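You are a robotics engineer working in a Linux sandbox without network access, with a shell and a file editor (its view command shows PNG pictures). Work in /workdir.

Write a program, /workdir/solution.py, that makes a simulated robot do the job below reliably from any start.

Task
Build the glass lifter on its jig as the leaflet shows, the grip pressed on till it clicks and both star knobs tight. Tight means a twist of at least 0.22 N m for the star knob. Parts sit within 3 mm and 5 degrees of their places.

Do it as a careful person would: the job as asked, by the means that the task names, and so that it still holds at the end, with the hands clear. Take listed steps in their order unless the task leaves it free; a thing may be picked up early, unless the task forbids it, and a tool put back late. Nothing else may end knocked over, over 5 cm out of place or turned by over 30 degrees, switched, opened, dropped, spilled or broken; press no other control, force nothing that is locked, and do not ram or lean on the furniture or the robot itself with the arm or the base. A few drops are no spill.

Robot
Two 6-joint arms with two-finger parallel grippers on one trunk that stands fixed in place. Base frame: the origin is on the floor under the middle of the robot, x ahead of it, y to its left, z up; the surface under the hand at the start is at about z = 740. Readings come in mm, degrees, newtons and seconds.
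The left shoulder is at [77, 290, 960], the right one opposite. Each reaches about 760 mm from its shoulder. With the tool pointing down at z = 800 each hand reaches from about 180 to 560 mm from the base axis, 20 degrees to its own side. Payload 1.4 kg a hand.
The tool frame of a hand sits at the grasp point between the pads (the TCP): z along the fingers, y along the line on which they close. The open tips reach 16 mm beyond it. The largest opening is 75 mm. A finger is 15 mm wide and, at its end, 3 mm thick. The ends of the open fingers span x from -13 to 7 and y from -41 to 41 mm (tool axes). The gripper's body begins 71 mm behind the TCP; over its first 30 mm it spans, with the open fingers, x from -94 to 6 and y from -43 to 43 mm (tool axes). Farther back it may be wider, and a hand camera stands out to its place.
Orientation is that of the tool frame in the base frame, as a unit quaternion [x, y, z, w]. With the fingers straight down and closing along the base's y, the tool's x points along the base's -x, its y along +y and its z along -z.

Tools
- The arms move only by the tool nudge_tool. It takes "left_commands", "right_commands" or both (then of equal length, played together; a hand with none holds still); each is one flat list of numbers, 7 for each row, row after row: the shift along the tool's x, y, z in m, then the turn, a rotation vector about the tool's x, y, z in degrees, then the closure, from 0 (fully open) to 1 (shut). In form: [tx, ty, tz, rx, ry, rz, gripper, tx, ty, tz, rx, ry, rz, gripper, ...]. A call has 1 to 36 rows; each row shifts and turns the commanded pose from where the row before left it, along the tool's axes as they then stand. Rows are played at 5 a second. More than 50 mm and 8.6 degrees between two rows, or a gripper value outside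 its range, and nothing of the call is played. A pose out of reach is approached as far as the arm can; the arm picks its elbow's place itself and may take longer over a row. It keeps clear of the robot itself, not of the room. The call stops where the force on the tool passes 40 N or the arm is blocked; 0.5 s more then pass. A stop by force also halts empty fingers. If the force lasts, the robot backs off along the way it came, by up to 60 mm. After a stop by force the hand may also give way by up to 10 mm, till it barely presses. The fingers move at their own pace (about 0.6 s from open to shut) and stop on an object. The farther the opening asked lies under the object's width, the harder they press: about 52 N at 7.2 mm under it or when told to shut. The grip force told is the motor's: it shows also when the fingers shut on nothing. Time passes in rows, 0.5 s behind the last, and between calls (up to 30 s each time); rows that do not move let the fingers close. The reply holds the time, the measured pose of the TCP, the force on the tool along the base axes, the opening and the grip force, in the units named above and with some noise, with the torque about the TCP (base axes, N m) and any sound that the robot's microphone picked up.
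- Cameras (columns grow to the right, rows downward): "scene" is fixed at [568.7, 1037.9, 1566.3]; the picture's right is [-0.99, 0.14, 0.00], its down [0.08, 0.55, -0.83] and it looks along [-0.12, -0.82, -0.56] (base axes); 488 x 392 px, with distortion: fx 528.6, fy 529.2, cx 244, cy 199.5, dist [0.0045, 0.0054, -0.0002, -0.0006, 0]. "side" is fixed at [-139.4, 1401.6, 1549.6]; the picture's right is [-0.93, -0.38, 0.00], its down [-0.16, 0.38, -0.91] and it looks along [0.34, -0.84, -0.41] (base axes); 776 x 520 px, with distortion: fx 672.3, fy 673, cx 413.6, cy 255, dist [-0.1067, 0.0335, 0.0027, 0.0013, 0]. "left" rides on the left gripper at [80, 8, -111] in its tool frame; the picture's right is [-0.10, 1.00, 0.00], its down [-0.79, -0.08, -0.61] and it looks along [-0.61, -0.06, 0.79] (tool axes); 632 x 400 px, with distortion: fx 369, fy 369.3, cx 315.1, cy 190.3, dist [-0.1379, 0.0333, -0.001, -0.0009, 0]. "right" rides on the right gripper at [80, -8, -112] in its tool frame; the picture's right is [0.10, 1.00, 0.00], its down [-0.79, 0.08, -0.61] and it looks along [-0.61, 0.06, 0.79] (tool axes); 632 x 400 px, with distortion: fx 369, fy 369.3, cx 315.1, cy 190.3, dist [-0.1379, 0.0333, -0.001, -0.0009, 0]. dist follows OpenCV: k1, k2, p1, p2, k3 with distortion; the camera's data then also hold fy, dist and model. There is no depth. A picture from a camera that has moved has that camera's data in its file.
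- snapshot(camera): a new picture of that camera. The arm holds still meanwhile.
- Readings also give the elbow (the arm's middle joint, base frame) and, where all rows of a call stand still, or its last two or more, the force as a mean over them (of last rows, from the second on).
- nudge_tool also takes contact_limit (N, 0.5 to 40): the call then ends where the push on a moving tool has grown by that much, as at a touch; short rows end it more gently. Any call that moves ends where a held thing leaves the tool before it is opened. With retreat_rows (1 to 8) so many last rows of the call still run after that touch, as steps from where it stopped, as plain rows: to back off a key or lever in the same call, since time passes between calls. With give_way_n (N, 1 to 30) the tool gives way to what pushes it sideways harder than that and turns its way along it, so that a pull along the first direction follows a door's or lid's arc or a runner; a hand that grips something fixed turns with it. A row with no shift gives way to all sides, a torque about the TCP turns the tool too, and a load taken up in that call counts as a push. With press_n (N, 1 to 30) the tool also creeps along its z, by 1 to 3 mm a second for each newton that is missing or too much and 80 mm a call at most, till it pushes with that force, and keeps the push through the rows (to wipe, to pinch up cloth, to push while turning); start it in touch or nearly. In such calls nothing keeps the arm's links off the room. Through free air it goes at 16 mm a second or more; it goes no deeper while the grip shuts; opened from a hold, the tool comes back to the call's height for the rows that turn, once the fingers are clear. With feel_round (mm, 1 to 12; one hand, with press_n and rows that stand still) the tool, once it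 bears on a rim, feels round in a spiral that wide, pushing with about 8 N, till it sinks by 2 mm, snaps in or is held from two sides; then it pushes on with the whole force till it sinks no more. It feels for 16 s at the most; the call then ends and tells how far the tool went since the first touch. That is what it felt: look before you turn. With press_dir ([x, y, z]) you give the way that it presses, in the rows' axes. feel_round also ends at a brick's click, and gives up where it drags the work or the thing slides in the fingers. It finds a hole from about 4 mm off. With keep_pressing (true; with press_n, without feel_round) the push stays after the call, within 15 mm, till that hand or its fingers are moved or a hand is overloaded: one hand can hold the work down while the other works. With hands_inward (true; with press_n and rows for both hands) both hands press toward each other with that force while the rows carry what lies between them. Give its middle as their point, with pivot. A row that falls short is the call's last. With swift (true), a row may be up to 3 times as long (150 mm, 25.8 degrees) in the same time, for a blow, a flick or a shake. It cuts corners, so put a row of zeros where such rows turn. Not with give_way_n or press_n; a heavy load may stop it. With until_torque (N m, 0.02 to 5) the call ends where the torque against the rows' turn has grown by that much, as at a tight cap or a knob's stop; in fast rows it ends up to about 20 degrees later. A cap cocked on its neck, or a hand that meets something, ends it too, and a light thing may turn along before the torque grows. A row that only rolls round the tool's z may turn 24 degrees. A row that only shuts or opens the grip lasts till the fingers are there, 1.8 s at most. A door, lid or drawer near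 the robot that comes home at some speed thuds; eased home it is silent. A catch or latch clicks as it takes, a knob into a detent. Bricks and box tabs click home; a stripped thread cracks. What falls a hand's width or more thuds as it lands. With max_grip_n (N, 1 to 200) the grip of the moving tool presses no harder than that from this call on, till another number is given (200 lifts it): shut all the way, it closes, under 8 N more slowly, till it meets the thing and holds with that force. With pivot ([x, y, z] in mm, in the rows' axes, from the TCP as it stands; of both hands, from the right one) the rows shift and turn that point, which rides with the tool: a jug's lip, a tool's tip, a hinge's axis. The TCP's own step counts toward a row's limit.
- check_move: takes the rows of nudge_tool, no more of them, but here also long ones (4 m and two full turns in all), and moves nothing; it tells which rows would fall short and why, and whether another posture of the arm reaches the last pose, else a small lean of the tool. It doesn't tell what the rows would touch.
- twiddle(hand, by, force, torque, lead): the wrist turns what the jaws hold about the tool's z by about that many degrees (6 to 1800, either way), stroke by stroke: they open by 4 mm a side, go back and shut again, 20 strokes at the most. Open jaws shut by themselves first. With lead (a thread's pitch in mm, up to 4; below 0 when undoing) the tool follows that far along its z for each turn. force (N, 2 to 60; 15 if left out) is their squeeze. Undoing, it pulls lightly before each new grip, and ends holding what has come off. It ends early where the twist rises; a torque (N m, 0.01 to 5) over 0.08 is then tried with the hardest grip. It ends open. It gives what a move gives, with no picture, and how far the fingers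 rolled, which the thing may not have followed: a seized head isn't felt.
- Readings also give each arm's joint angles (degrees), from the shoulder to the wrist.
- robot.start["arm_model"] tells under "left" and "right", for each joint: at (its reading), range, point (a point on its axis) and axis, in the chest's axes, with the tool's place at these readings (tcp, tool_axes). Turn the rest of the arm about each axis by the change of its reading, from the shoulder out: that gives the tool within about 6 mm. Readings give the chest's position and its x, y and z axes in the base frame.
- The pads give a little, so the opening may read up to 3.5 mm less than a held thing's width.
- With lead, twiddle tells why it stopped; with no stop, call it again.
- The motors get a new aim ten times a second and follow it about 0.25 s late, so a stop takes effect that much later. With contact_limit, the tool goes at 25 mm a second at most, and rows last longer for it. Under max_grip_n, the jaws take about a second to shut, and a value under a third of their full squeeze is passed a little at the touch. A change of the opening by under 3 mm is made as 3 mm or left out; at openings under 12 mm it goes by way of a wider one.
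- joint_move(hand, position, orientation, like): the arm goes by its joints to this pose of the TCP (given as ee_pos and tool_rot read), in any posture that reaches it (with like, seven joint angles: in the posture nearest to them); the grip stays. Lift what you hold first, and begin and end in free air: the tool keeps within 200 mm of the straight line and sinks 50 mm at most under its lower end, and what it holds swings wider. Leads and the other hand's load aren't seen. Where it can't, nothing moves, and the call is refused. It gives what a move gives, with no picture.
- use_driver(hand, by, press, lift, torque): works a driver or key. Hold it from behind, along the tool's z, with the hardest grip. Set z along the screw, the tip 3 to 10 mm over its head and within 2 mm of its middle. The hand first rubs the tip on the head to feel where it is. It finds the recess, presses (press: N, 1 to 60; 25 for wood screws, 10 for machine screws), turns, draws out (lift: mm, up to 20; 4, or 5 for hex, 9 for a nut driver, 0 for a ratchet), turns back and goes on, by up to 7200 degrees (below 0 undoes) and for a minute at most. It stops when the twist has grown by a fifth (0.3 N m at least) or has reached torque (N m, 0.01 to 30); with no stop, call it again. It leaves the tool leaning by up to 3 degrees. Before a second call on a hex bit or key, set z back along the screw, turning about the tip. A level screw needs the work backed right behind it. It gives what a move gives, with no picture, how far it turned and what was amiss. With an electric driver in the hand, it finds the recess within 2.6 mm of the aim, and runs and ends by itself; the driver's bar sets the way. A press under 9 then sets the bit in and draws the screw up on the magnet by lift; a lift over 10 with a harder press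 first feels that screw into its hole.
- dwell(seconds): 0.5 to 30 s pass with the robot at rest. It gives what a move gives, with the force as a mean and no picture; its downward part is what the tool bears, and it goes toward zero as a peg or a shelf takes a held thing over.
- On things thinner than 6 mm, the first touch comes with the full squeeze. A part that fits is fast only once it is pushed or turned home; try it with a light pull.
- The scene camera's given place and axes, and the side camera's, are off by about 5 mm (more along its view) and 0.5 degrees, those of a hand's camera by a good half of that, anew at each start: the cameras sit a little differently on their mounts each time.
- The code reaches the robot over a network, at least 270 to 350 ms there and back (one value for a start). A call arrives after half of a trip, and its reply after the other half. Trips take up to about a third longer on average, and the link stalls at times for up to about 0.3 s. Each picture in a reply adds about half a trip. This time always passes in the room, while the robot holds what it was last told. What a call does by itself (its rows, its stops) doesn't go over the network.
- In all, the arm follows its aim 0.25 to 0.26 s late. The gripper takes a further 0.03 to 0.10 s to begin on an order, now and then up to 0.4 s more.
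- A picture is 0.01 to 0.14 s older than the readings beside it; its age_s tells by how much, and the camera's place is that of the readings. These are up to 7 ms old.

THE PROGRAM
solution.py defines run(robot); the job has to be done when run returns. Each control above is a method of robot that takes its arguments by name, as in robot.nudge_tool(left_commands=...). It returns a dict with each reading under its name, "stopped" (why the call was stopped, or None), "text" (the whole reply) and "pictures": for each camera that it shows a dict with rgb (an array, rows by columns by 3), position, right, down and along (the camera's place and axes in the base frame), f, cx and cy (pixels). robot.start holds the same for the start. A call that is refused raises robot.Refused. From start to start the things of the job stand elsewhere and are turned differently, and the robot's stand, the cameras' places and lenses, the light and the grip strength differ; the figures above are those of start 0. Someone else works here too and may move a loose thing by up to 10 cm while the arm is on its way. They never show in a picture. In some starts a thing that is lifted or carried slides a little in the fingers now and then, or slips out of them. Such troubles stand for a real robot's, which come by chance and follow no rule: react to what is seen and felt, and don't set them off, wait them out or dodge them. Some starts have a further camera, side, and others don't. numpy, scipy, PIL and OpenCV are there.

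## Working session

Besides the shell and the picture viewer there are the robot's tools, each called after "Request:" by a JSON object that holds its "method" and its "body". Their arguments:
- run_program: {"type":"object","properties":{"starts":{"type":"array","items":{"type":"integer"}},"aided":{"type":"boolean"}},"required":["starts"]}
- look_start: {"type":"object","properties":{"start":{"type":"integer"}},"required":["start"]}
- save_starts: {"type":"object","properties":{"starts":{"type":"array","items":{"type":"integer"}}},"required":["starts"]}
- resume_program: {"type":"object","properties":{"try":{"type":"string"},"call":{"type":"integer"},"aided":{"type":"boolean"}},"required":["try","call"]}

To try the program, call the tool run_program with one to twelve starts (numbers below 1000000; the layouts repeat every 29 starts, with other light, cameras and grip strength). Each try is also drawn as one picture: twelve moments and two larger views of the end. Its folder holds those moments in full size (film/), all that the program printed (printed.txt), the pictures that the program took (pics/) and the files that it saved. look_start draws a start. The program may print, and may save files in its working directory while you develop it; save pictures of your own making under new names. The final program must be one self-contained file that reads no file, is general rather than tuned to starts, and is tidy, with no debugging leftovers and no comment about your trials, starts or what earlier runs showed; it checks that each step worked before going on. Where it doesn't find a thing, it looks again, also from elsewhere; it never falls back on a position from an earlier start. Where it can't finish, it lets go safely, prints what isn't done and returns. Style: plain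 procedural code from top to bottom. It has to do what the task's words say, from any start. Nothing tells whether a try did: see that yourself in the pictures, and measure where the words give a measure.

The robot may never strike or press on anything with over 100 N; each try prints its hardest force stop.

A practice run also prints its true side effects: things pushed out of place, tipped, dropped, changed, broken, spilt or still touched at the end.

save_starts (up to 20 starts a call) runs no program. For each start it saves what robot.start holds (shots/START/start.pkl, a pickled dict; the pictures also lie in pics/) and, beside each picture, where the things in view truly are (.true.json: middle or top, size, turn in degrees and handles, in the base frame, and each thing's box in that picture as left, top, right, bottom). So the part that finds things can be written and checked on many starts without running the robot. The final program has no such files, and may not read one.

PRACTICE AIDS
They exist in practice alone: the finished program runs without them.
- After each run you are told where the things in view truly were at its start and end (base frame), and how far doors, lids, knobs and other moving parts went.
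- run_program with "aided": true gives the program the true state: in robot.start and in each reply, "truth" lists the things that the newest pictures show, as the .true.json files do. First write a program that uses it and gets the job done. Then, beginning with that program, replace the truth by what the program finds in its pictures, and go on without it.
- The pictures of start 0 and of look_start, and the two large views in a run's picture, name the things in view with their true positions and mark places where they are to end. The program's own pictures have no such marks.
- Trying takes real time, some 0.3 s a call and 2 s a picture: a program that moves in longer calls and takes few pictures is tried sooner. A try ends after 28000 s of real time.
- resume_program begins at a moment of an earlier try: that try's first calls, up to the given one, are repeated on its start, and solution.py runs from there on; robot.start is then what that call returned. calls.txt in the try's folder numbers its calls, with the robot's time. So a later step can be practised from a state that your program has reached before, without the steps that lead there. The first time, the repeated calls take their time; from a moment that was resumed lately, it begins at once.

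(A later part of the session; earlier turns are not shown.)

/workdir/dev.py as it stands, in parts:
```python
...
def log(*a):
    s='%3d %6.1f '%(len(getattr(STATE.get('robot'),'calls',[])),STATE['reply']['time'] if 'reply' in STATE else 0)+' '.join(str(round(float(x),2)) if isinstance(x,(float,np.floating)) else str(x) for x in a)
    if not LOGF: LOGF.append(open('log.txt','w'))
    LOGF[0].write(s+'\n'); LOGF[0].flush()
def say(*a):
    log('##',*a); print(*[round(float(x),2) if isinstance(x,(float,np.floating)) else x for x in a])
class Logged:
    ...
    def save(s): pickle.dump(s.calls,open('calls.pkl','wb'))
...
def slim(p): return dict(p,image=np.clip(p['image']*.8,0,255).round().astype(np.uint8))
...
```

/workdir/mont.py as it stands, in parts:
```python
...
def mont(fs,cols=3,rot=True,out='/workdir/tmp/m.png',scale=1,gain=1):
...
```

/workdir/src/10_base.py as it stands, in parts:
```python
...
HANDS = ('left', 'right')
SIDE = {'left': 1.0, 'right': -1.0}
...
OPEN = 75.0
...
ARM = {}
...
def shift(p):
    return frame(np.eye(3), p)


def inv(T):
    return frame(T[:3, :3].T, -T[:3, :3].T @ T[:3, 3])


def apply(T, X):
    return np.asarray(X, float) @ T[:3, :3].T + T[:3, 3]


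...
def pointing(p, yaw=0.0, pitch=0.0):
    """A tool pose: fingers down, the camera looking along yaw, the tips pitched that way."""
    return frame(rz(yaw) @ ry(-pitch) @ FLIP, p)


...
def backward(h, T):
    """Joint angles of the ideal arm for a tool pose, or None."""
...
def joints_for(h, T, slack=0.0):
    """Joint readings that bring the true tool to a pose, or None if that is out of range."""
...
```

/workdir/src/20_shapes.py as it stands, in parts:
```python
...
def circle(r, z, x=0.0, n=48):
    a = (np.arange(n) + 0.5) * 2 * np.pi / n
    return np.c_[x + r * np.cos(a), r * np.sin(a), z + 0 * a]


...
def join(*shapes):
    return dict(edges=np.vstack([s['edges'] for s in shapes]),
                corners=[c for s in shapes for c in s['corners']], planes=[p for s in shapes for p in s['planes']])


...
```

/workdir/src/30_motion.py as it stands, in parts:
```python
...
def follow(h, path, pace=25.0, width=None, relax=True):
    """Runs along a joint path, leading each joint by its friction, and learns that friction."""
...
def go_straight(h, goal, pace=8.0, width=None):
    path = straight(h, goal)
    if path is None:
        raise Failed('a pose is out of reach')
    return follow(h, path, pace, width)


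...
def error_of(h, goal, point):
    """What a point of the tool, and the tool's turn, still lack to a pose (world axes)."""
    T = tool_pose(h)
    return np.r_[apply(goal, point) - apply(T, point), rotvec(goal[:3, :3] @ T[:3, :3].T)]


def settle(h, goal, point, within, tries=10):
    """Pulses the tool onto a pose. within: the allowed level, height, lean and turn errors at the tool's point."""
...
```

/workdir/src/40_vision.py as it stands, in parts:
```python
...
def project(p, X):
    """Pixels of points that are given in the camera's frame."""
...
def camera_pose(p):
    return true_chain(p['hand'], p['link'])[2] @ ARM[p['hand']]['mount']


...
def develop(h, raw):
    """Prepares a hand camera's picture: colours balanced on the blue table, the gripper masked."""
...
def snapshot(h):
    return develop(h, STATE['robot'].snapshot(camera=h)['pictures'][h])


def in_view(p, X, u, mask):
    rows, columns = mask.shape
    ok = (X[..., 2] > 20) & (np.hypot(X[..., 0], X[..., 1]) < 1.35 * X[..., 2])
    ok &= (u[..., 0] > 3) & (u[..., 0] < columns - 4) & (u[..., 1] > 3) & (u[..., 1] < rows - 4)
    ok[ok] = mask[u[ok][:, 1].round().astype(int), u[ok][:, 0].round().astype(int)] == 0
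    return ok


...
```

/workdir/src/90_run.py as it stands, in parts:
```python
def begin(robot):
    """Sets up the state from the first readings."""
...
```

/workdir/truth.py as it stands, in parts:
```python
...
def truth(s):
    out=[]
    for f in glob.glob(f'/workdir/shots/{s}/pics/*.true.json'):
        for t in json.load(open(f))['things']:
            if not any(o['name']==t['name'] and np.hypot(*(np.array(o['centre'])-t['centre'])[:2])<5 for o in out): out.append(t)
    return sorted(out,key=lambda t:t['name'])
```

```bash
cd /workdir && cat src/40_vision.py src/90_run.py dev.py m_survey.py lib.py build.py
```

```text
# ------------------------------------------------------------------ fitting shapes to pictures

def project(p, X):
    """Pixels of points that are given in the camera's frame."""
    z = np.maximum(X[..., 2], 1e-3)
    x, y = X[..., 0] / z, X[..., 1] / z
    k1, k2, p1, p2, k3 = p['dist']
    r2 = np.minimum(x * x + y * y, 2.5)
    k = 1 + r2 * (k1 + r2 * (k2 + r2 * k3))
    return np.stack([p['f'] * (x * k + 2 * p1 * x * y + p2 * (r2 + 2 * x * x)) + p['cx'],
                     p['fy'] * (y * k + p1 * (r2 + 2 * y * y) + 2 * p2 * x * y) + p['cy']], -1)


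def sample(image, u):
    u = np.clip(u, -9, 9999).astype(np.float32)
    return cv2.remap(image, u[..., 0], u[..., 1], cv2.INTER_LINEAR, borderMode=cv2.BORDER_REPLICATE)


def camera_pose(p):
    return true_chain(p['hand'], p['link'])[2] @ ARM[p['hand']]['mount']


def cover(p, T, pieces, grow):
    """The pixels that convex pieces hide; T is their pose in the camera's frame."""
    mask = np.zeros(p['image'].shape[:2], np.uint8)
    for corners in pieces:
        if len(corners) < 12:
            corners = np.vstack([corners, *[(corners + np.roll(corners, k, 0)) / 2 for k in range(1, 5)]])
        X = apply(T, corners)
        X = X[X[:, 2] > 10]
        if len(X) > 2 and (np.hypot(X[:, 0], X[:, 1]) / X[:, 2]).min() < 1.5:
            cv2.fillConvexPoly(mask, cv2.convexHull(np.clip(project(p, X), -3000, 3000).round().astype(np.int32)), 1)
    return cv2.dilate(mask, cv2.getStructuringElement(cv2.MORPH_ELLIPSE, (2 * grow + 1, 2 * grow + 1)))


def mask_hand(p):
    p['mask'] = cover(p, inv(ARM[p['hand']]['mount']), hand_pieces(p['hand'], p['width']), 3)


def develop(h, raw):
    """Prepares a hand camera's picture: colours balanced on the blue table, the gripper masked."""
    arm = ARM[h]
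    image = cv2.GaussianBlur(raw['rgb'].astype(np.float32), (0, 0), 0.6)
    p = {key: raw[key] for key in ('f', 'fy', 'cx', 'cy', 'dist')}
    p.update(hand=h, link=arm['link'], width=arm['width'], image=image)
    mask_hand(p)
    free = image[p['mask'] == 0] + 6
    blue = free[(free[:, 2] > 1.12 * free[:, 0]) & (free[:, 2] > free[:, 1]) & (free[:, 2] > 60)]
    if len(blue) > 4000 or (len(blue) > 200 and 'table' not in arm):
        arm['table'] = np.median(blue, 0)
    table = arm.get('table', TABLE_COLOUR)
    p['image'] = (image * TABLE_COLOUR / table).astype(np.float32)
    return p


def snapshot(h):
    return develop(h, STATE['robot'].snapshot(camera=h)['pictures'][h])


def in_view(p, X, u, mask):
    rows, columns = mask.shape
    ok = (X[..., 2] > 20) & (np.hypot(X[..., 0], X[..., 1]) < 1.35 * X[..., 2])
    ok &= (u[..., 0] > 3) & (u[..., 0] < columns - 4) & (u[..., 1] > 3) & (u[..., 1] < rows - 4)
    ok[ok] = mask[u[ok][:, 1].round().astype(int), u[ok][:, 0].round().astype(int)] == 0
    return ok


def edges_in_picture(p, T, shape, mask, blockers=()):
    """The edges that show, their places in the camera's frame, their pixels and their outward normals."""
    E = outline(shape, inv(T)[:3, 3])
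    X = apply(T, E[:, POINT])
    u = project(p, X)
    ok = in_view(p, X, u, mask)
    for pose, other in blockers:
        ok[ok] = ~crossings(other, apply(inv(pose), X[ok]), inv(pose)[:3, 3])[0]
    E, X, u = E[ok], X[ok], u[ok]
    along, out = (project(p, X + 0.05 * E[:, columns] @ T[:3, :3].T) - u for columns in (ALONG, OUT))
    n = unit(np.c_[along[:, 1], -along[:, 0]])
    return E, X, u, n * np.where((n * out).sum(1) < 0, -1, 1)[:, None], ok.mean() if len(ok) else 0.0


def response(p, u, n, kind, offsets):
    """Edge strength at half-pixel offsets along the normals."""
    s = np.r_[offsets[0] - np.arange(4, 0, -1) / 2, offsets, offsets[-1] + np.arange(1, 5) / 2]
    at, side = u[:, None] + s[None, :, None] * n[:, None], 1.2 * np.c_[-n[:, 1], n[:, 0]][:, None]
    profile = sum(sample(p['image'], at + k * side) for k in (-1, 0, 1)) / 3
    tinted = (profile * TINT[kind][:, None]).sum(2)
    any_step = np.sqrt(((profile[:, 6:-2] - profile[:, 2:-6]) ** 2).mean(2))
    line = 0.75 * (tinted[:, 8:] + tinted[:, :-8]) - 1.5 * tinted[:, 4:-4] - 0.45 * np.abs(tinted[:, 8:] - tinted[:, :-8])
    strength = np.where((kind == ANY)[:, None], any_step, tinted[:, 6:-2] - tinted[:, 2:-6])
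    strength = np.where(np.isin(kind, (DARK_LINE, LIGHT_LINE))[:, None], line, strength)
    return strength / (0.04 * profile.mean((1, 2)) + 4)[:, None]


def peaks(strength, offsets):
    """The three strongest edges along each normal: offsets and strengths."""
    middle = strength[:, 1:-1]
    tops = np.where((middle >= strength[:, :-2]) & (middle > strength[:, 2:]) & (middle > 0.45), middle, 0)
    k, i = np.argsort(-tops, 1)[:, :3], np.arange(len(strength))[:, None]
    a, b, c = (strength[i, k + d] for d in range(3))
    return offsets[k + 1] + 0.5 * np.clip(0.5 * (a - c) / np.minimum(a - 2 * b + c, -1e-6), -1, 1), tops[i, k]


def fit(p, expected, shape, sigma, T=None, reaches=(8, 4, 2.5), mask=None, blockers=()):
    """Fits a shape's pose in the camera's frame. sigma: how far it may be from the expected pose, in its own axes."""
    mask = p['mask'] if mask is None else mask
    prior = np.diag(1 / np.square(np.array(sigma, float))) if np.ndim(sigma) == 1 else sigma
    T = expected if T is None else T
    for reach in reaches:
        E, X, u, n, share = edges_in_picture(p, T, shape, mask, blockers)
        if len(E) < 8:
            return dict(T=T, score=0.0, count=0, share=share)
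        offsets = np.arange(-reach, reach + 0.1, 0.5)
        strength = response(p, u, n, E[:, KIND].astype(int), offsets)
        strength[sample(mask, u[:, None] + offsets[None, :, None] * n[:, None]) > 0] = 0
        found, power = peaks(strength, offsets)
        G = np.stack([((project(p, X + 0.01 * axis) - u) * n).sum(1) / 0.01 for axis in T[:3, :3].T], 1)
        J = np.c_[G, np.radians(np.cross(E[:, POINT], G))]
        worth = power / (power + 1.5) * np.sqrt(power / (power.max(1, keepdims=True) + 1e-9))
        d, off_prior, i = np.zeros(6), untwist(inv(expected) @ T), np.arange(len(E))
        for soft in np.geomspace(0.6 * reach, max(0.5, 0.15 * reach), 6):
            w = worth / (1 + ((found - (J @ d)[:, None]) / soft) ** 2 / 2) ** 2
            k = w.argmax(1)
            weighted = J * (w[i, k] * E[:, WEIGHT] / (0.5 + 0.3 * soft) ** 2)[:, None]
            H, pull = weighted.T @ J, weighted.T @ found[i, k]
            d = np.linalg.solve(H + prior, pull - prior @ off_prior)
        T = T @ twist(d)
    good = (np.abs(found[i, k] - J @ d) < 1.0) & (power[i, k] > 0.7)
    return dict(T=T, H=H, pull=pull - H @ d, edges=E, good=good, count=int(good.sum()), share=share,
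                score=float(good @ E[:, WEIGHT] / E[:, WEIGHT].sum()))


def slide(p, T, shape, radius, step=2.0, mask=None, blockers=()):
    """The best shift of a shape across the picture, within a radius in pixels, and how well it matches there."""
    mask = p['mask'] if mask is None else mask
    E, X, u, n, _ = edges_in_picture(p, T, shape, 0 * mask, blockers)
    if len(E) < 8:
        return T, 0.0
    span = np.arange(-radius, radius + 0.1, step)
    shifts = np.stack(np.meshgrid(span, span), -1).reshape(-1, 2)
    image = cv2.GaussianBlur(p['image'], (0, 0), 0.6 * step)
    at, across, kind = u[:, None] + shifts, n[:, None] * (0.5 + 0.6 * step), E[:, KIND].astype(int)
    A, B, C = (sample(image, at + k * across) for k in (1, -1, 0))
    a, b, c = ((v * TINT[kind][:, None]).sum(2) for v in (A, B, C))
    strength = np.where((kind == ANY)[:, None], np.sqrt(((A - B) ** 2).mean(2)), a - b)
    strength = np.where(np.isin(kind, (DARK_LINE, LIGHT_LINE))[:, None], 2 * (a + b - 2 * c) - np.abs(a - b), strength)
    strength = np.maximum(strength, 0)
    match = E[:, WEIGHT] @ np.where(sample(mask, at) > 0, 0.1, strength / (strength + 20)) / E[:, WEIGHT].sum()
    best = shifts[match.argmax()] / p['f'] * X[:, 2].mean()
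    return shift([*best, 0]) @ T, match.max()


def spin(p, T, shape, angles, mask=None, blockers=()):
    """The pose, among turns about the shape's own axis, whose edges show most strongly."""
    mask = p['mask'] if mask is None else mask
    poses, matches = [T @ frame(rz(a)) for a in angles], []
    for pose in poses:
        E, _, u, n, _ = edges_in_picture(p, pose, shape, mask, blockers)
        power = response(p, u, n, E[:, KIND].astype(int), np.arange(-1, 1.1, 0.5)).max(1).clip(0) if len(E) else 0
        matches.append((E[:, WEIGHT] * (power / (power + 2) - 0.3)).sum())
    return poses[int(np.argmax(matches))]


# ------------------------------------------------------------------ calibration

TABLE_COLOUR = np.array([110.0, 130.0, 160.0])
ARM_SPREAD = np.array([1.5, 1.0, 1.2, 1.5, 2.0, 3.0, 1.0, 1.5, 1.0, 0.25, 0.3, 0.01])


def fit_mount(h, pictures):
    """Finds how a camera sits on its gripper, from the outline of the fingers."""
    arm = ARM[h]
    stated = inv(arm['stated mount'])
    prior = adjoint(stated).T @ np.diag(1 / np.square([3, 3, 3, 0.3, 0.3, 0.3])) @ adjoint(stated)
    views = [(p, finger_edges(h, p['width']), 0 * p['mask']) for p in pictures]
    starts = [fit(p, stated, shape, prior, slide(p, stated, shape, 26, 2, blank)[0], (12, 8, 5, 3), blank)
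              for p, shape, blank in views]
    T = max(starts, key=lambda m: m['count'])['T']
    for reach in (5, 3, 2.5):
        fits = [fit(p, T, shape, [1e-3] * 6, None, (reach,), blank) for p, shape, blank in views]
        fits = [m for m in fits if m['count']]
        pull = sum(m['pull'] for m in fits) - prior @ untwist(inv(stated) @ T)
        T = T @ twist(np.linalg.solve(sum(m['H'] for m in fits) + prior, pull))
    arm['mount'] = inv(T)
    log(h, 'mount', untwist(stated @ arm['mount']), np.array([m['score'] for m in fits]))  #D
    for p in pictures:
        mask_hand(p)


def calibrate():
    """Fits the arms' joint and base errors, and the jig's place, to all sightings of the jig."""
    lift = np.zeros(27)
    lift[[8, 20]] = 4.0
    prior = np.linalg.inv(np.diag(np.r_[ARM_SPREAD, ARM_SPREAD, 100, 100, 30] ** 2) + np.outer(lift, lift))
    for _ in range(3):
        jig = STATE['jig']
        A, b = prior.copy(), -prior @ np.r_[ARM['left']['errors'], ARM['right']['errors'], 0, 0, 0]
        for h, link, seen, spread in STATE['sightings']:
            places, axes, T = true_chain(h, link)
            placed = T @ ARM[h]['mount'] @ seen
            miss = np.r_[jig[:3, 3] - placed[:3, 3], rotvec(jig[:3, :3] @ placed[:3, :3].T)]
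            joints = levers(places, axes, jig[:3, 3])
            J, k = np.zeros((6, 27)), 12 * HANDS.index(h)
            J[:, k:k + 6], J[:, k + 6:k + 12] = joints, adjoint(shift(shoulder(h) - jig[:3, 3]))
            J[[0, 1, 5], [24, 25, 26]] = -1
            turn = adjoint(frame(jig[:3, :3]))
            W = np.linalg.inv(turn @ spread @ turn.T + 0.08 ** 2 * joints @ joints.T + np.diag([0.04] * 3 + [4e-4] * 3))
            W /= 1 + miss @ W @ miss / 30
            A += J.T @ W @ J
            b += J.T @ W @ miss
        d = np.linalg.solve(A, b)
        ARM['left']['errors'] = ARM['left']['errors'] + d[:12]
        ARM['right']['errors'] = ARM['right']['errors'] + d[12:24]
        STATE['jig'] = frame(rz(yaw_of(jig) + d[26]), jig[:3, 3] + [d[24], d[25], 0])


def record_sighting(p, m):
    """Keeps a good fit of the jig for the calibration."""
    if m['score'] > 0.7 and m['count'] > 80:
        STATE['sightings'].append((p['hand'], p['link'], m['T'], 4 * np.linalg.inv(m['H'] + 1e-4 * np.eye(6))))
        return True
    return False


def begin(robot):
    """Sets up the state from the first readings."""
    STATE.clear()
    STATE.update(robot=robot, sightings=[], things=[], mounted={})
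    for h in HANDS:
        raw = robot.start['pictures'][h]
        tool = frame(Rotation.from_quat(robot.start[h + '_tool_rot']).as_matrix(), robot.start[h + '_ee_pos'])
        axes = Rotation.from_matrix(np.array([raw['right'], raw['down'], raw['along']]).T).as_matrix()
        mount = inv(tool) @ frame(axes, raw['position'])
        ARM[h] = {'errors': np.zeros(12), 'mount': mount, 'stated mount': mount, 'asked': OPEN, 'weight': 0.0,
                  'drag': np.array([BIAS - FRICTION, BIAS + FRICTION]), 'breakaway': np.array([BREAKAWAY] * 2),
                  'held': None}
    note(robot.start)
    for h in HANDS:
        anchor(h)


import pickle,time,traceback,copy
np.set_printoptions(precision=2,suppress=True,linewidth=200)
LOGF=[]
def log(*a):
    s='%3d %6.1f '%(len(getattr(STATE.get('robot'),'calls',[])),STATE['reply']['time'] if 'reply' in STATE else 0)+' '.join(str(round(float(x),2)) if isinstance(x,(float,np.floating)) else str(x) for x in a)
    if not LOGF: LOGF.append(open('log.txt','w'))
    LOGF[0].write(s+'\n'); LOGF[0].flush()
def say(*a):
    log('##',*a); print(*[round(float(x),2) if isinstance(x,(float,np.floating)) else x for x in a])
class Logged:
    def __init__(s,robot): s._r=robot; s.start=robot.start; s.Refused=robot.Refused; s.calls=[]; s.t0=time.time()
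    def __getattr__(s,n):
        f=getattr(s._r,n)
        def call(**k):
            r=f(**k); s.calls.append((n,k,{a:b for a,b in dict(r).items() if a!='pictures'},{h:ARM[h].get('aim') for h in ARM}))
            extra=[l for l in r['text'].split('\n') if not l.startswith(('left','right','time','chest','picture','taken'))]
            if extra and n!='snapshot': log('   reply',n,extra)
            return r
        return call
    def save(s): pickle.dump(s.calls,open('calls.pkl','wb'))
def draw(p,fits,scale=1.5):
    im=cv2.resize(np.clip(p['image'],0,255).astype(np.uint8)[...,::-1],None,fx=scale,fy=scale,interpolation=cv2.INTER_CUBIC)
    for m in fits:
        if m and m.get('count'):
            for a,g in zip(project(p,apply(m['T'],m['edges'][:,:3])),m['good']): cv2.circle(im,tuple(np.round(((a+.5)*scale-.5)*16).astype(int).tolist()),12,(0,255,0) if g else (255,0,255),-1,cv2.LINE_AA,4)
    return im
def show(name,p,*fits):
    cv2.imwrite('v%03d_%s.jpg'%(len(getattr(STATE.get('robot'),'calls',[])),name),cv2.rotate(draw(p,fits),cv2.ROTATE_180),[1,92])
def slim(p): return dict(p,image=np.clip(p['image']*.8,0,255).round().astype(np.uint8))
def fat(p): return dict(p,image=p['image'].astype(np.float32)/.8)
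VIEWS=[((380,330,970),80,0),((380,400,970),-90,0),((400,250,980),0,8),((380,100,970),-90,0),((400,0,980),-20,8)]
def run(robot):
    robot=Logged(robot); begin(robot); P=[]
    def go(h,T,width=None):
        q=joints_for(h,T,4); follow(h,np.linspace(ARM[h]['q'],q,12)[1:],width=width)
    park=lambda h:go(h,pointing([240,490*SIDE[h],950],40*SIDE[h]))
    for h in HANDS: P.append(develop(h,robot.start['pictures'][h])); park(h)
    for h in HANDS:
        s=SIDE[h]
        for i,((x,y,z),yaw,pitch) in enumerate(VIEWS):
            go(h,pointing([x,s*y-40+40*s,z],s*yaw,pitch),0.0); P.append(snapshot(h))
        go(h,pointing([380,s*200-40+40*s,960],-50*s,0),OPEN); P.append(snapshot(h))
        rng=np.random.default_rng(1)
        for i in range(6):
            T=pointing([rng.uniform(300,450),s*rng.uniform(100,400),rng.uniform(850,880)],rng.uniform(-60,60),rng.uniform(0,20))
            go(h,shift([0,0,50])@T); r=go_straight(h,T); n=len(robot.calls); e=error_of(h,T,[0,0,16])
            ok=settle(h,T,[0,0,16],(.6,1.5,1.5,1.5),15); say(h,'first',e,ok,len(robot.calls)-n,error_of(h,T,[0,0,16]))
        say(ARM[h]['drag'],ARM[h]['breakaway'])
        park(h)
    pickle.dump(([slim(p) for p in P],ARM),open('survey.pkl','wb')); robot.save()
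import glob as _g
for _f in sorted(_g.glob('/workdir/src/*.py'))+['/workdir/dev.py']: exec(compile(open(_f).read(),_f,'exec'))
import sys; sys.path.insert(0,'/workdir')
from mont import mont
from plot import plot,grid
import sys,glob,re
main=sys.argv[1] if len(sys.argv)>1 else None
src=''.join(open(f).read() for f in sorted(glob.glob('/workdir/src/*.py')))
if main=='final':
    src=''.join(l for l in src.splitlines(True) if not l.rstrip().endswith('#D')).rstrip()+'\n'
else:
    src+='\n'+open('/workdir/dev.py').read()
    if main: src+='\n'+open(main).read()
open('/workdir/solution.py','w').write(src); compile(src,'solution.py','exec')
```

```bash
cd /workdir && ls runs | tail -8; cat runs/008_start2/log.txt | head -40; cat runs/008_start9/log.txt | head -40; cat truth.py mont.py plot.py
```

```text
006_start12
006_start15
006_start5
007_start16
008_start16
008_start18
008_start2
008_start9
  3    8.2 left follow miss [-0.15 -0.45 -0.06 -0.04  0.68 -0.09] [ 1.  -1.   1.  -1.  -0.2 -1. ] 27
  4   12.5 right follow miss [ 0.01  0.44 -0.2  -0.03  0.02 -0.01] [-1.   1.  -1.  -1.  -0.5  1. ] 17
  5   17.8 left follow miss [ 0.07  0.14 -0.17  0.11  0.13  0.23] [-1.   1.  -1.   1.  -0.2  1. ] 22
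  8   28.5 left follow miss [ 0.26  1.03 -0.71  0.68  0.15 -0.08] [-0.4 -0.4  0.5 -0.1 -0.  -1. ] 42
 10   35.7 left follow miss [ 0.08 -0.03  0.07 -0.1  -0.89 -0.23] [-1.   1.  -1.  -0.9  0.2  1. ] 29
 12   40.8 left follow miss [-0.    0.02 -0.19  0.03 -0.35 -0.02] [-1.   1.  -1.   1.  -0.1 -1. ] 19
  3    7.8 left follow miss [-0.03 -0.39 -0.29  0.34  0.29 -0.19] [ 1.  -1.   1.  -1.   0.1 -1. ] 24
  4   12.9 right follow miss [-0.13  0.43  0.1  -0.12  0.11  0.19] [-1.  -0.   1.  -1.  -0.4  1. ] 21
  5   18.2 left follow miss [-0.    0.03 -0.08 -0.09  0.03 -0.06] [-1.   1.  -1.   1.  -0.1  1. ] 22
  8   28.9 left follow miss [ 0.11  0.57 -0.31  0.45  0.08  0.22] [-0.4 -0.4  0.5 -0.1  0.  -1. ] 42
 10   36.2 left follow miss [-0.13  0.04  0.01 -0.09 -0.7   0.18] [-1.   1.  -1.  -0.8  0.2  1. ] 29
 12   41.4 left follow miss [-0.01 -0.12 -0.1  -0.09 -0.06 -0.02] [-1.   1.  -1.   1.  -0.1 -1. ] 19
import json,glob,numpy as np
def truth(s):
    out=[]
    for f in glob.glob(f'/workdir/shots/{s}/pics/*.true.json'):
        for t in json.load(open(f))['things']:
            if not any(o['name']==t['name'] and np.hypot(*(np.array(o['centre'])-t['centre'])[:2])<5 for o in out): out.append(t)
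    return sorted(out,key=lambda t:t['name'])
import cv2,glob,numpy as np,sys
def mont(fs,cols=3,rot=True,out='/workdir/tmp/m.png',scale=1,gain=1):
    ims=[]
    for f in fs:
        im=cv2.imread(f) if isinstance(f,str) else f
        if rot: im=cv2.rotate(im,cv2.ROTATE_180)
        im=cv2.resize(im,None,fx=scale,fy=scale,interpolation=cv2.INTER_CUBIC)
        if gain!=1: im=(255*(im/255.)**(1/gain)).astype(np.uint8)
        im=im.copy()
        if isinstance(f,str): cv2.putText(im,f.split('/')[-1][:-4],(5,20),0,.6,(0,255,255),2)
        ims.append(im)
    H=max(i.shape[0] for i in ims);W=max(i.shape[1] for i in ims)
    ims=[cv2.copyMakeBorder(i,0,H-i.shape[0],0,W-i.shape[1],0) for i in ims]
    while len(ims)%cols: ims.append(np.zeros_like(ims[0]))
    cv2.imwrite(out,np.vstack([np.hstack(ims[i:i+cols]) for i in range(0,len(ims),cols)]))
import cv2,numpy as np
COL=[(255,0,0),(0,160,0),(0,0,255),(0,160,200),(200,0,200),(0,0,0),(200,200,0),(120,120,120)]
def plot(series,title='',W=480,H=330,xl=None,yl=None,line=False):
    im=np.full((H,W,3),255,np.uint8)
    X=np.concatenate([np.asarray(s[0],float) for s in series]);Y=np.concatenate([np.asarray(s[1],float) for s in series])
    xl=xl or (X.min(),X.max()+1e-9);yl=yl or (Y.min(),Y.max()+1e-9)
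    f=lambda x,y:(int(40+(x-xl[0])/(xl[1]-xl[0])*(W-50)),int(H-20-(y-yl[0])/(yl[1]-yl[0])*(H-40)))
    def ticks(l):
        st=10**np.floor(np.log10((l[1]-l[0])/2)); n=(l[1]-l[0])/st
        st*= 1 if n<8 else 2 if n<16 else 5
        return np.arange(np.ceil(l[0]/st)*st,l[1]+1e-9,st)
    for t in ticks(xl): cv2.line(im,f(t,yl[0]),f(t,yl[1]),(220,220,220)); cv2.putText(im,f'{t:g}'[:6],(f(t,0)[0]-8,H-5),0,.35,(0,0,0))
    for t in ticks(yl): cv2.line(im,f(xl[0],t),f(xl[1],t),(220,220,220)); cv2.putText(im,f'{round(t,6):g}'[:6],(2,f(0,t)[1]+3),0,.35,(0,0,0))
    for k,s in enumerate(series):
        P=[f(x,y) for x,y in zip(s[0],s[1])]
        for p in P: cv2.circle(im,p,2,COL[k%8],-1)
        if line: cv2.polylines(im,[np.array(P)],False,COL[k%8])
    cv2.putText(im,title,(45,14),0,.5,(0,0,0)); return im
def grid(ims,cols,out='/workdir/tmp/m.png'):
    while len(ims)%cols: ims.append(np.full_like(ims[0],255))
    cv2.imwrite(out,np.vstack([np.hstack(ims[i:i+cols]) for i in range(0,len(ims),cols)]))
```

View /workdir/start0/pics/000_scene.png

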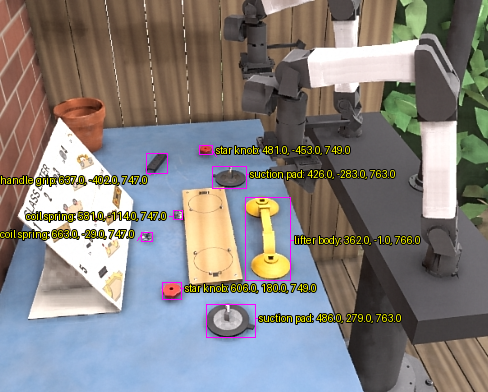

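View /workdir/start0/pics/000_left.png

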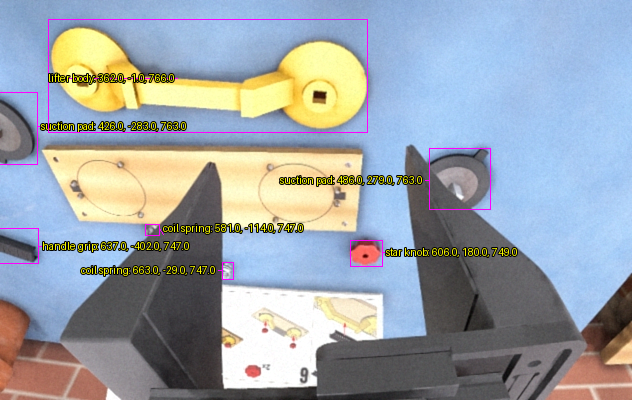

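```bash
cd /workdir && cat > t10.py <<'E'
exec(open('lib.py').read())
for h in HANDS: ARM[h]={'errors':np.zeros(12)}
VIEWS=[((380,330,970),80,0),((380,400,970),-90,0),((400,250,980),0,8),((380,100,970),-90,0),((400,0,980),-20,8)]
for h in HANDS:
    s=SIDE[h]
    for (x,y,z),yaw,pitch in VIEWS:
        print(h,backward(h,pointing([x,s*y-40+40*s,z],s*yaw,pitch)))
from truth import truth
import collections
for s in range(20):
    t=truth(s); j=[a for a in t if 'jig' in a['name']]
    print(s,' | '.join('%s %d %d %d'%(a['name'].split()[-1][:4],a['centre'][0],a['centre'][1],a.get('yaw',a.get('turn',0)) or 0) for a in t))
print(truth(0)[0])
E
python t10.py
```

```text
left [ 12.62  13.93   1.17 -15.11  -0.    67.38]
left [  9.93  11.53   4.13 -15.66  -0.   -99.93]
left [ -7.9   18.04  -7.26 -18.71   1.1    7.82]
left [-37.33  29.76 -20.81  -8.96  -0.   -52.67]
left [-40.52  56.52 -70.79   6.77   2.8   20.34]
right [-25.08  19.82  -6.5  -13.32  -0.   -54.92]
right [-23.03  16.61  -2.24 -14.37  -0.   113.03]
right [ -4.76  17.52  -6.56 -18.93   0.66   4.71]
right [ 27.14  19.32  -5.82 -13.5   -0.    62.86]
right [ 32.29  33.72 -30.13 -11.41  -1.7  -12.17]
0 spri 663 -29 39 | spri 581 -114 134 | grip 637 -402 67 | body 362 -1 -95 | knob 606 180 -167 | knob 481 -453 27 | pad 486 279 152 | pad 426 -283 -28
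1 spri 212 264 -41 | spri 272 -393 162 | grip 516 -210 118 | leaf 690 65 -94 | body 263 14 -99 | knob 531 153 -173 | knob 370 -429 107 | pad 370 319 58 | pad 288 -269 2
2 spri 508 -67 102 | spri 504 -427 -16 | grip 429 -647 2 | leaf 691 -219 -92 | body 252 -152 -85 | knob 443 148 62 | knob 513 -262 72 | pad 283 141 -110 | pad 269 -454 -91
3 spri 682 354 147 | spri 389 -360 -43 | grip 607 -237 -97 | body 346 10 -87 | knob 591 245 105 | knob 528 -410 -164 | pad 502 418 -76 | pad 426 -229 -11
4 spri 597 110 -178 | spri 550 -147 5 | grip 435 -439 6 | body 301 1 -84 | knob 514 320 -49 | knob 518 -318 -130 | pad 323 336 -139 | pad 324 -245 -84
5 spri 534 307 -175 | spri 480 -370 65 | grip 387 -514 -125 | body 316 -105 -85 | knob 473 188 52 | knob 578 -356 79 | pad 351 194 135 | pad 283 -368 -22
6 spri 263 99 37 | spri 539 -130 -93 | grip 484 -583 70 | leaf 718 -222 -99 | body 312 -196 -96 | knob 481 334 -171 | knob 455 -364 92 | pad 566 168 -37 | pad 319 -504 2
7 spri 665 51 130 | spri 427 -219 101 | grip 654 -378 -89 | body 401 -17 -89 | knob 568 313 83 | knob 362 -307 -65 | pad 437 325 6 | pad 529 -378 130
8 spri 546 285 -21 | spri 479 -493 -25 | grip 491 -366 -72 | leaf 728 -70 -89 | body 317 -43 -88 | knob 396 166 94 | knob 577 -262 119 | pad 316 276 47 | pad 336 -334 152
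9 spri 389 149 81 | spri 413 -381 -139 | grip 473 -312 -100 | leaf 611 -128 -91 | body 270 -148 -91 | knob 338 235 -109 | knob 506 -439 -92 | pad 558 256 -26 | pad 264 -448 -58
10 spri 566 73 112 | spri 337 -282 -72 | grip 641 -349 -41 | body 310 -54 -95 | knob 456 171 -86 | knob 434 -537 147 | pad 320 242 -34 | pad 325 -383 154
11 spri 532 191 -163 | spri 659 -401 -169 | grip 575 -348 -123 | body 367 -80 -90 | knob 630 322 -10 | knob 456 -427 -140 | pad 378 249 175 | pad 321 -450 -142
12 spri 429 193 -74 | spri 402 -357 7 | grip 540 -460 9 | leaf 697 23 -91 | body 296 8 111 | knob 571 358 138 | knob 616 -234 -6 | pad 341 263 -172 | pad 295 -366 178
13 spri 551 84 -63 | spri 526 -173 126 | grip 472 -438 146 | leaf 702 -49 -94 | body 261 -101 96 | knob 497 -23 170 | knob 414 -570 79 | pad 322 203 62 | pad 284 -413 -164
14 spri 324 110 113 | spri 589 -376 -100 | grip 687 -516 127 | body 367 -98 -95 | knob 670 296 -125 | knob 509 -480 96 | pad 433 220 138 | pad 366 -343 -100
15 spri 568 -50 178 | spri 584 -314 -116 | grip 459 -402 96 | body 312 -85 -85 | knob 564 245 -93 | knob 371 -389 86 | pad 372 185 174 | pad 335 -498 -102
16 spri 495 193 9 | spri 352 -458 18 | grip 771 -378 27 | body 350 -121 -92 | knob 647 263 79 | knob 676 -484 -123 | pad 417 344 179 | pad 429 -367 90
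17 spri 618 278 -170 | spri 441 -218 -41 | grip 654 -359 -76 | body 354 30 -82 | knob 691 310 -149 | knob 536 -245 -44 | pad 380 363 79 | pad 462 -421 40
18 spri 623 201 59 | spri 609 -183 169 | grip 703 -460 57 | body 364 -146 -96 | knob 479 328 145 | knob 543 -498 18 | pad 407 160 -129 | pad 379 -426 -137
19 spri 556 159 -68 | spri 359 -399 -9 | grip 448 -509 -61 | body 387 -62 -88 | knob 601 291 163 | knob 657 -129 16 | pad 454 238 11 | pad 500 -378 -92
{'name': 'coil spring', 'centre': [663.0, -29.0, 747.0], 'size': [25.0, 25.0, 14.0], 'yaw': 39.0, 'tilt': 0, 'foot_top_z': [740.0, 754.0], 'box': [337, 272, 346, 281]}
```

```bash
cd /workdir && cat > t10.py <<'E'
exec(open('lib.py').read())
st=pickle.load(open('shots/0/start.pkl','rb'))
class R: start=st
import types
anchor=lambda h:None
begin(R)
LEFT=[((370,340,960),80,0),((370,400,960),-90,0),((400,260,980),5,10),((370,130,955),-90,0),((400,90,950),-25,12)]
RIGHT=[((350,-440,960),-75,0),((370,-470,960),75,0),((400,-360,980),-10,10),((370,-210,955),90,0),((400,-170,950),25,12)]
gx,gy=np.meshgrid(np.arange(170,850,5.),np.arange(520,-760,-5.),indexing='ij')
G=np.stack([gx,gy,0*gx+745],-1)[::-1]
ims=[];tot=0
for h,V in (('left',LEFT),('right',RIGHT)):
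    for pos,yaw,pitch in V:
        T=pointing(pos,yaw,pitch); q=backward(h,T); print(h,q,joints_for(h,T) is not None)
        ARM[h]['link']=q; ARM[h]['width']=0
        p=develop(h,st['pictures'][h]); X=apply(inv(camera_pose(p)),G); u=project(p,X); ok=in_view(p,X,u,p['mask'])&(np.linalg.norm(X,axis=-1)<560)
        tot=tot+ok; ims.append(cv2.cvtColor((ok*255).astype(np.uint8),cv2.COLOR_GRAY2BGR))
ims.append(cv2.applyColorMap((np.clip(tot,0,4)*60).astype(np.uint8),cv2.COLORMAP_JET))
from truth import truth
for s in range(20):
    for t in truth(s):
        if 'leaf' not in t['name']: cv2.circle(ims[-1],(int((520-t['centre'][1])/5),int((850-t['centre'][0])/5)),1,(255,255,255))
mont(ims,4,False,scale=1.3)
E
python t10.py
```

```text
left [ 14.7   12.42   5.33 -17.75  -0.    65.3 ] True
left [  10.24    9.5     8.83  -18.33   -0.   -100.24] True
left [ -6.24  15.8   -4.38 -21.23   1.94  11.07] True
left [-34.62  23.33  -7.95 -15.38  -0.   -55.38] True
left [-31.56  27.16 -13.24 -25.84   1.36   6.42] True
right [-31.2   17.72  -1.42 -16.3   -0.   -43.8 ] True
right [-21.64  16.25   0.5  -16.75  -0.    96.64] True
right [-10.01  16.47  -5.24 -21.23   0.     0.01] True
right [ 23.38  14.54   3.82 -18.36  -0.    66.62] True
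right [ 21.02  18.86  -1.55 -29.28   0.83   3.9 ] True
```

View /workdir/tmp/m.png

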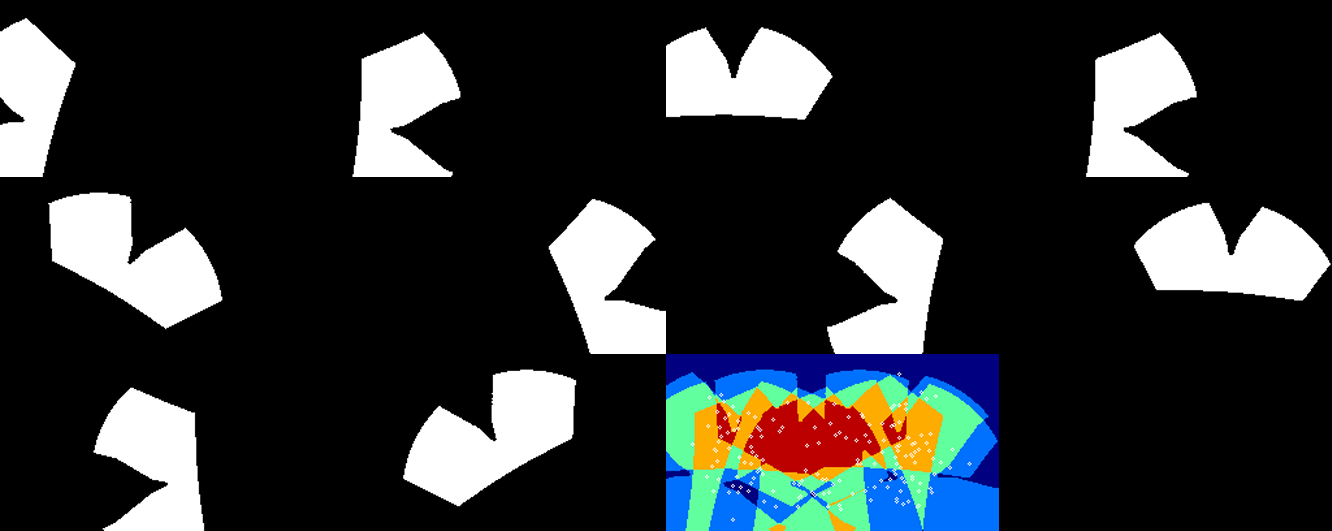

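```bash
cd /workdir && cat > m_survey.py <<'E'
VIEWS=dict(left=[((360,270,960),85,0),((370,430,955),-90,0),((400,260,980),5,10),((370,150,955),-90,0),((400,90,950),-25,12)],
 right=[((340,-380,960),-85,0),((360,-510,955),72,0),((400,-360,980),-10,10),((370,-230,955),90,0),((400,-170,950),25,12)])
def run(robot):
    robot=Logged(robot); begin(robot); P=[]
    def go(h,T,width=None):
        q=joints_for(h,T,4); follow(h,np.linspace(ARM[h]['q'],q,12)[1:],width=width)
    park=lambda h:go(h,pointing([240,490*SIDE[h],950],40*SIDE[h]))
    for h in HANDS: P.append(develop(h,robot.start['pictures'][h])); park(h)
    for h in HANDS:
        s=SIDE[h]
        for pos,yaw,pitch in VIEWS[h]:
            go(h,pointing(pos,yaw,pitch),0.0); P.append(snapshot(h))
        go(h,pointing([380,s*200-40+40*s,950],-50*s,0),OPEN); P.append(snapshot(h))
        rng=np.random.default_rng(1); out=[]
        for i in range(6):
            T=pointing([rng.uniform(300,430),s*rng.uniform(150,400),rng.uniform(850,880)],rng.uniform(-60,60),rng.uniform(0,20))
            go(h,shift([0,0,50])@T); r=go_straight(h,T); n=len(robot.calls); e=error_of(h,T,[0,0,16])
            ok=settle(h,T,[0,0,16],(.6,1.5,1.5,1.5),15); log(h,'first',e,ok,len(robot.calls)-n,error_of(h,T,[0,0,16])); out.append((round(np.linalg.norm(e[:3]),1),len(robot.calls)-n))
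        say(h,*['%.1f:%d'%o for o in out]); log(ARM[h]['drag'],ARM[h]['breakaway'])
        park(h)
    pickle.dump(([slim(p) for p in P],ARM),open('survey.pkl','wb')); robot.save()
E
cat > t10.py <<'E'
exec(open('lib.py').read()); exec(open('m_survey.py').read())
for h in HANDS:
    ARM[h]={'errors':np.zeros(12)}; s=SIDE[h]
    for v in VIEWS[h]+[([380,s*200-40+40*s,950],-50*s,0)]: print(h,backward(h,pointing(*v)),joints_for(h,pointing(*v)) is not None)
    rng=np.random.default_rng(1)
    for i in range(6):
        T=pointing([rng.uniform(300,430),s*rng.uniform(150,400),rng.uniform(850,880)],rng.uniform(-60,60),rng.uniform(0,20)); print(joints_for(h,T) is not None,joints_for(h,shift([0,0,50])@T) is not None)
E
python t10.py; python build.py m_survey.py
```

```text
left [  2.61   7.15  11.54 -18.68  -0.    82.39] True
left [  15.51   11.05    8.13  -19.18   -0.   -105.51] True
left [ -6.24  15.8   -4.38 -21.23   1.94  11.07] True
left [-32.04  20.79  -4.42 -16.37  -0.   -57.96] True
left [-31.56  27.16 -13.24 -25.84   1.36   6.42] True
left [-21.    22.54  -5.7  -16.84  -0.   -29.  ] True
True True
True True
True True
True True
True True
True True
right [-23.57   8.34  10.17 -18.52  -0.   -61.43] True
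right [-28.2   18.56  -1.4  -17.16  -0.   100.2 ] True
right [-10.01  16.47  -5.24 -21.23   0.     0.01] True
right [ 20.19  12.92   5.85 -18.77  -0.    69.81] True
right [ 21.02  18.86  -1.55 -29.28   0.83   3.9 ] True
right [  8.77  17.87   0.65 -18.53  -0.    41.23] True
True True
True True
True True
True True
True True
True True
```

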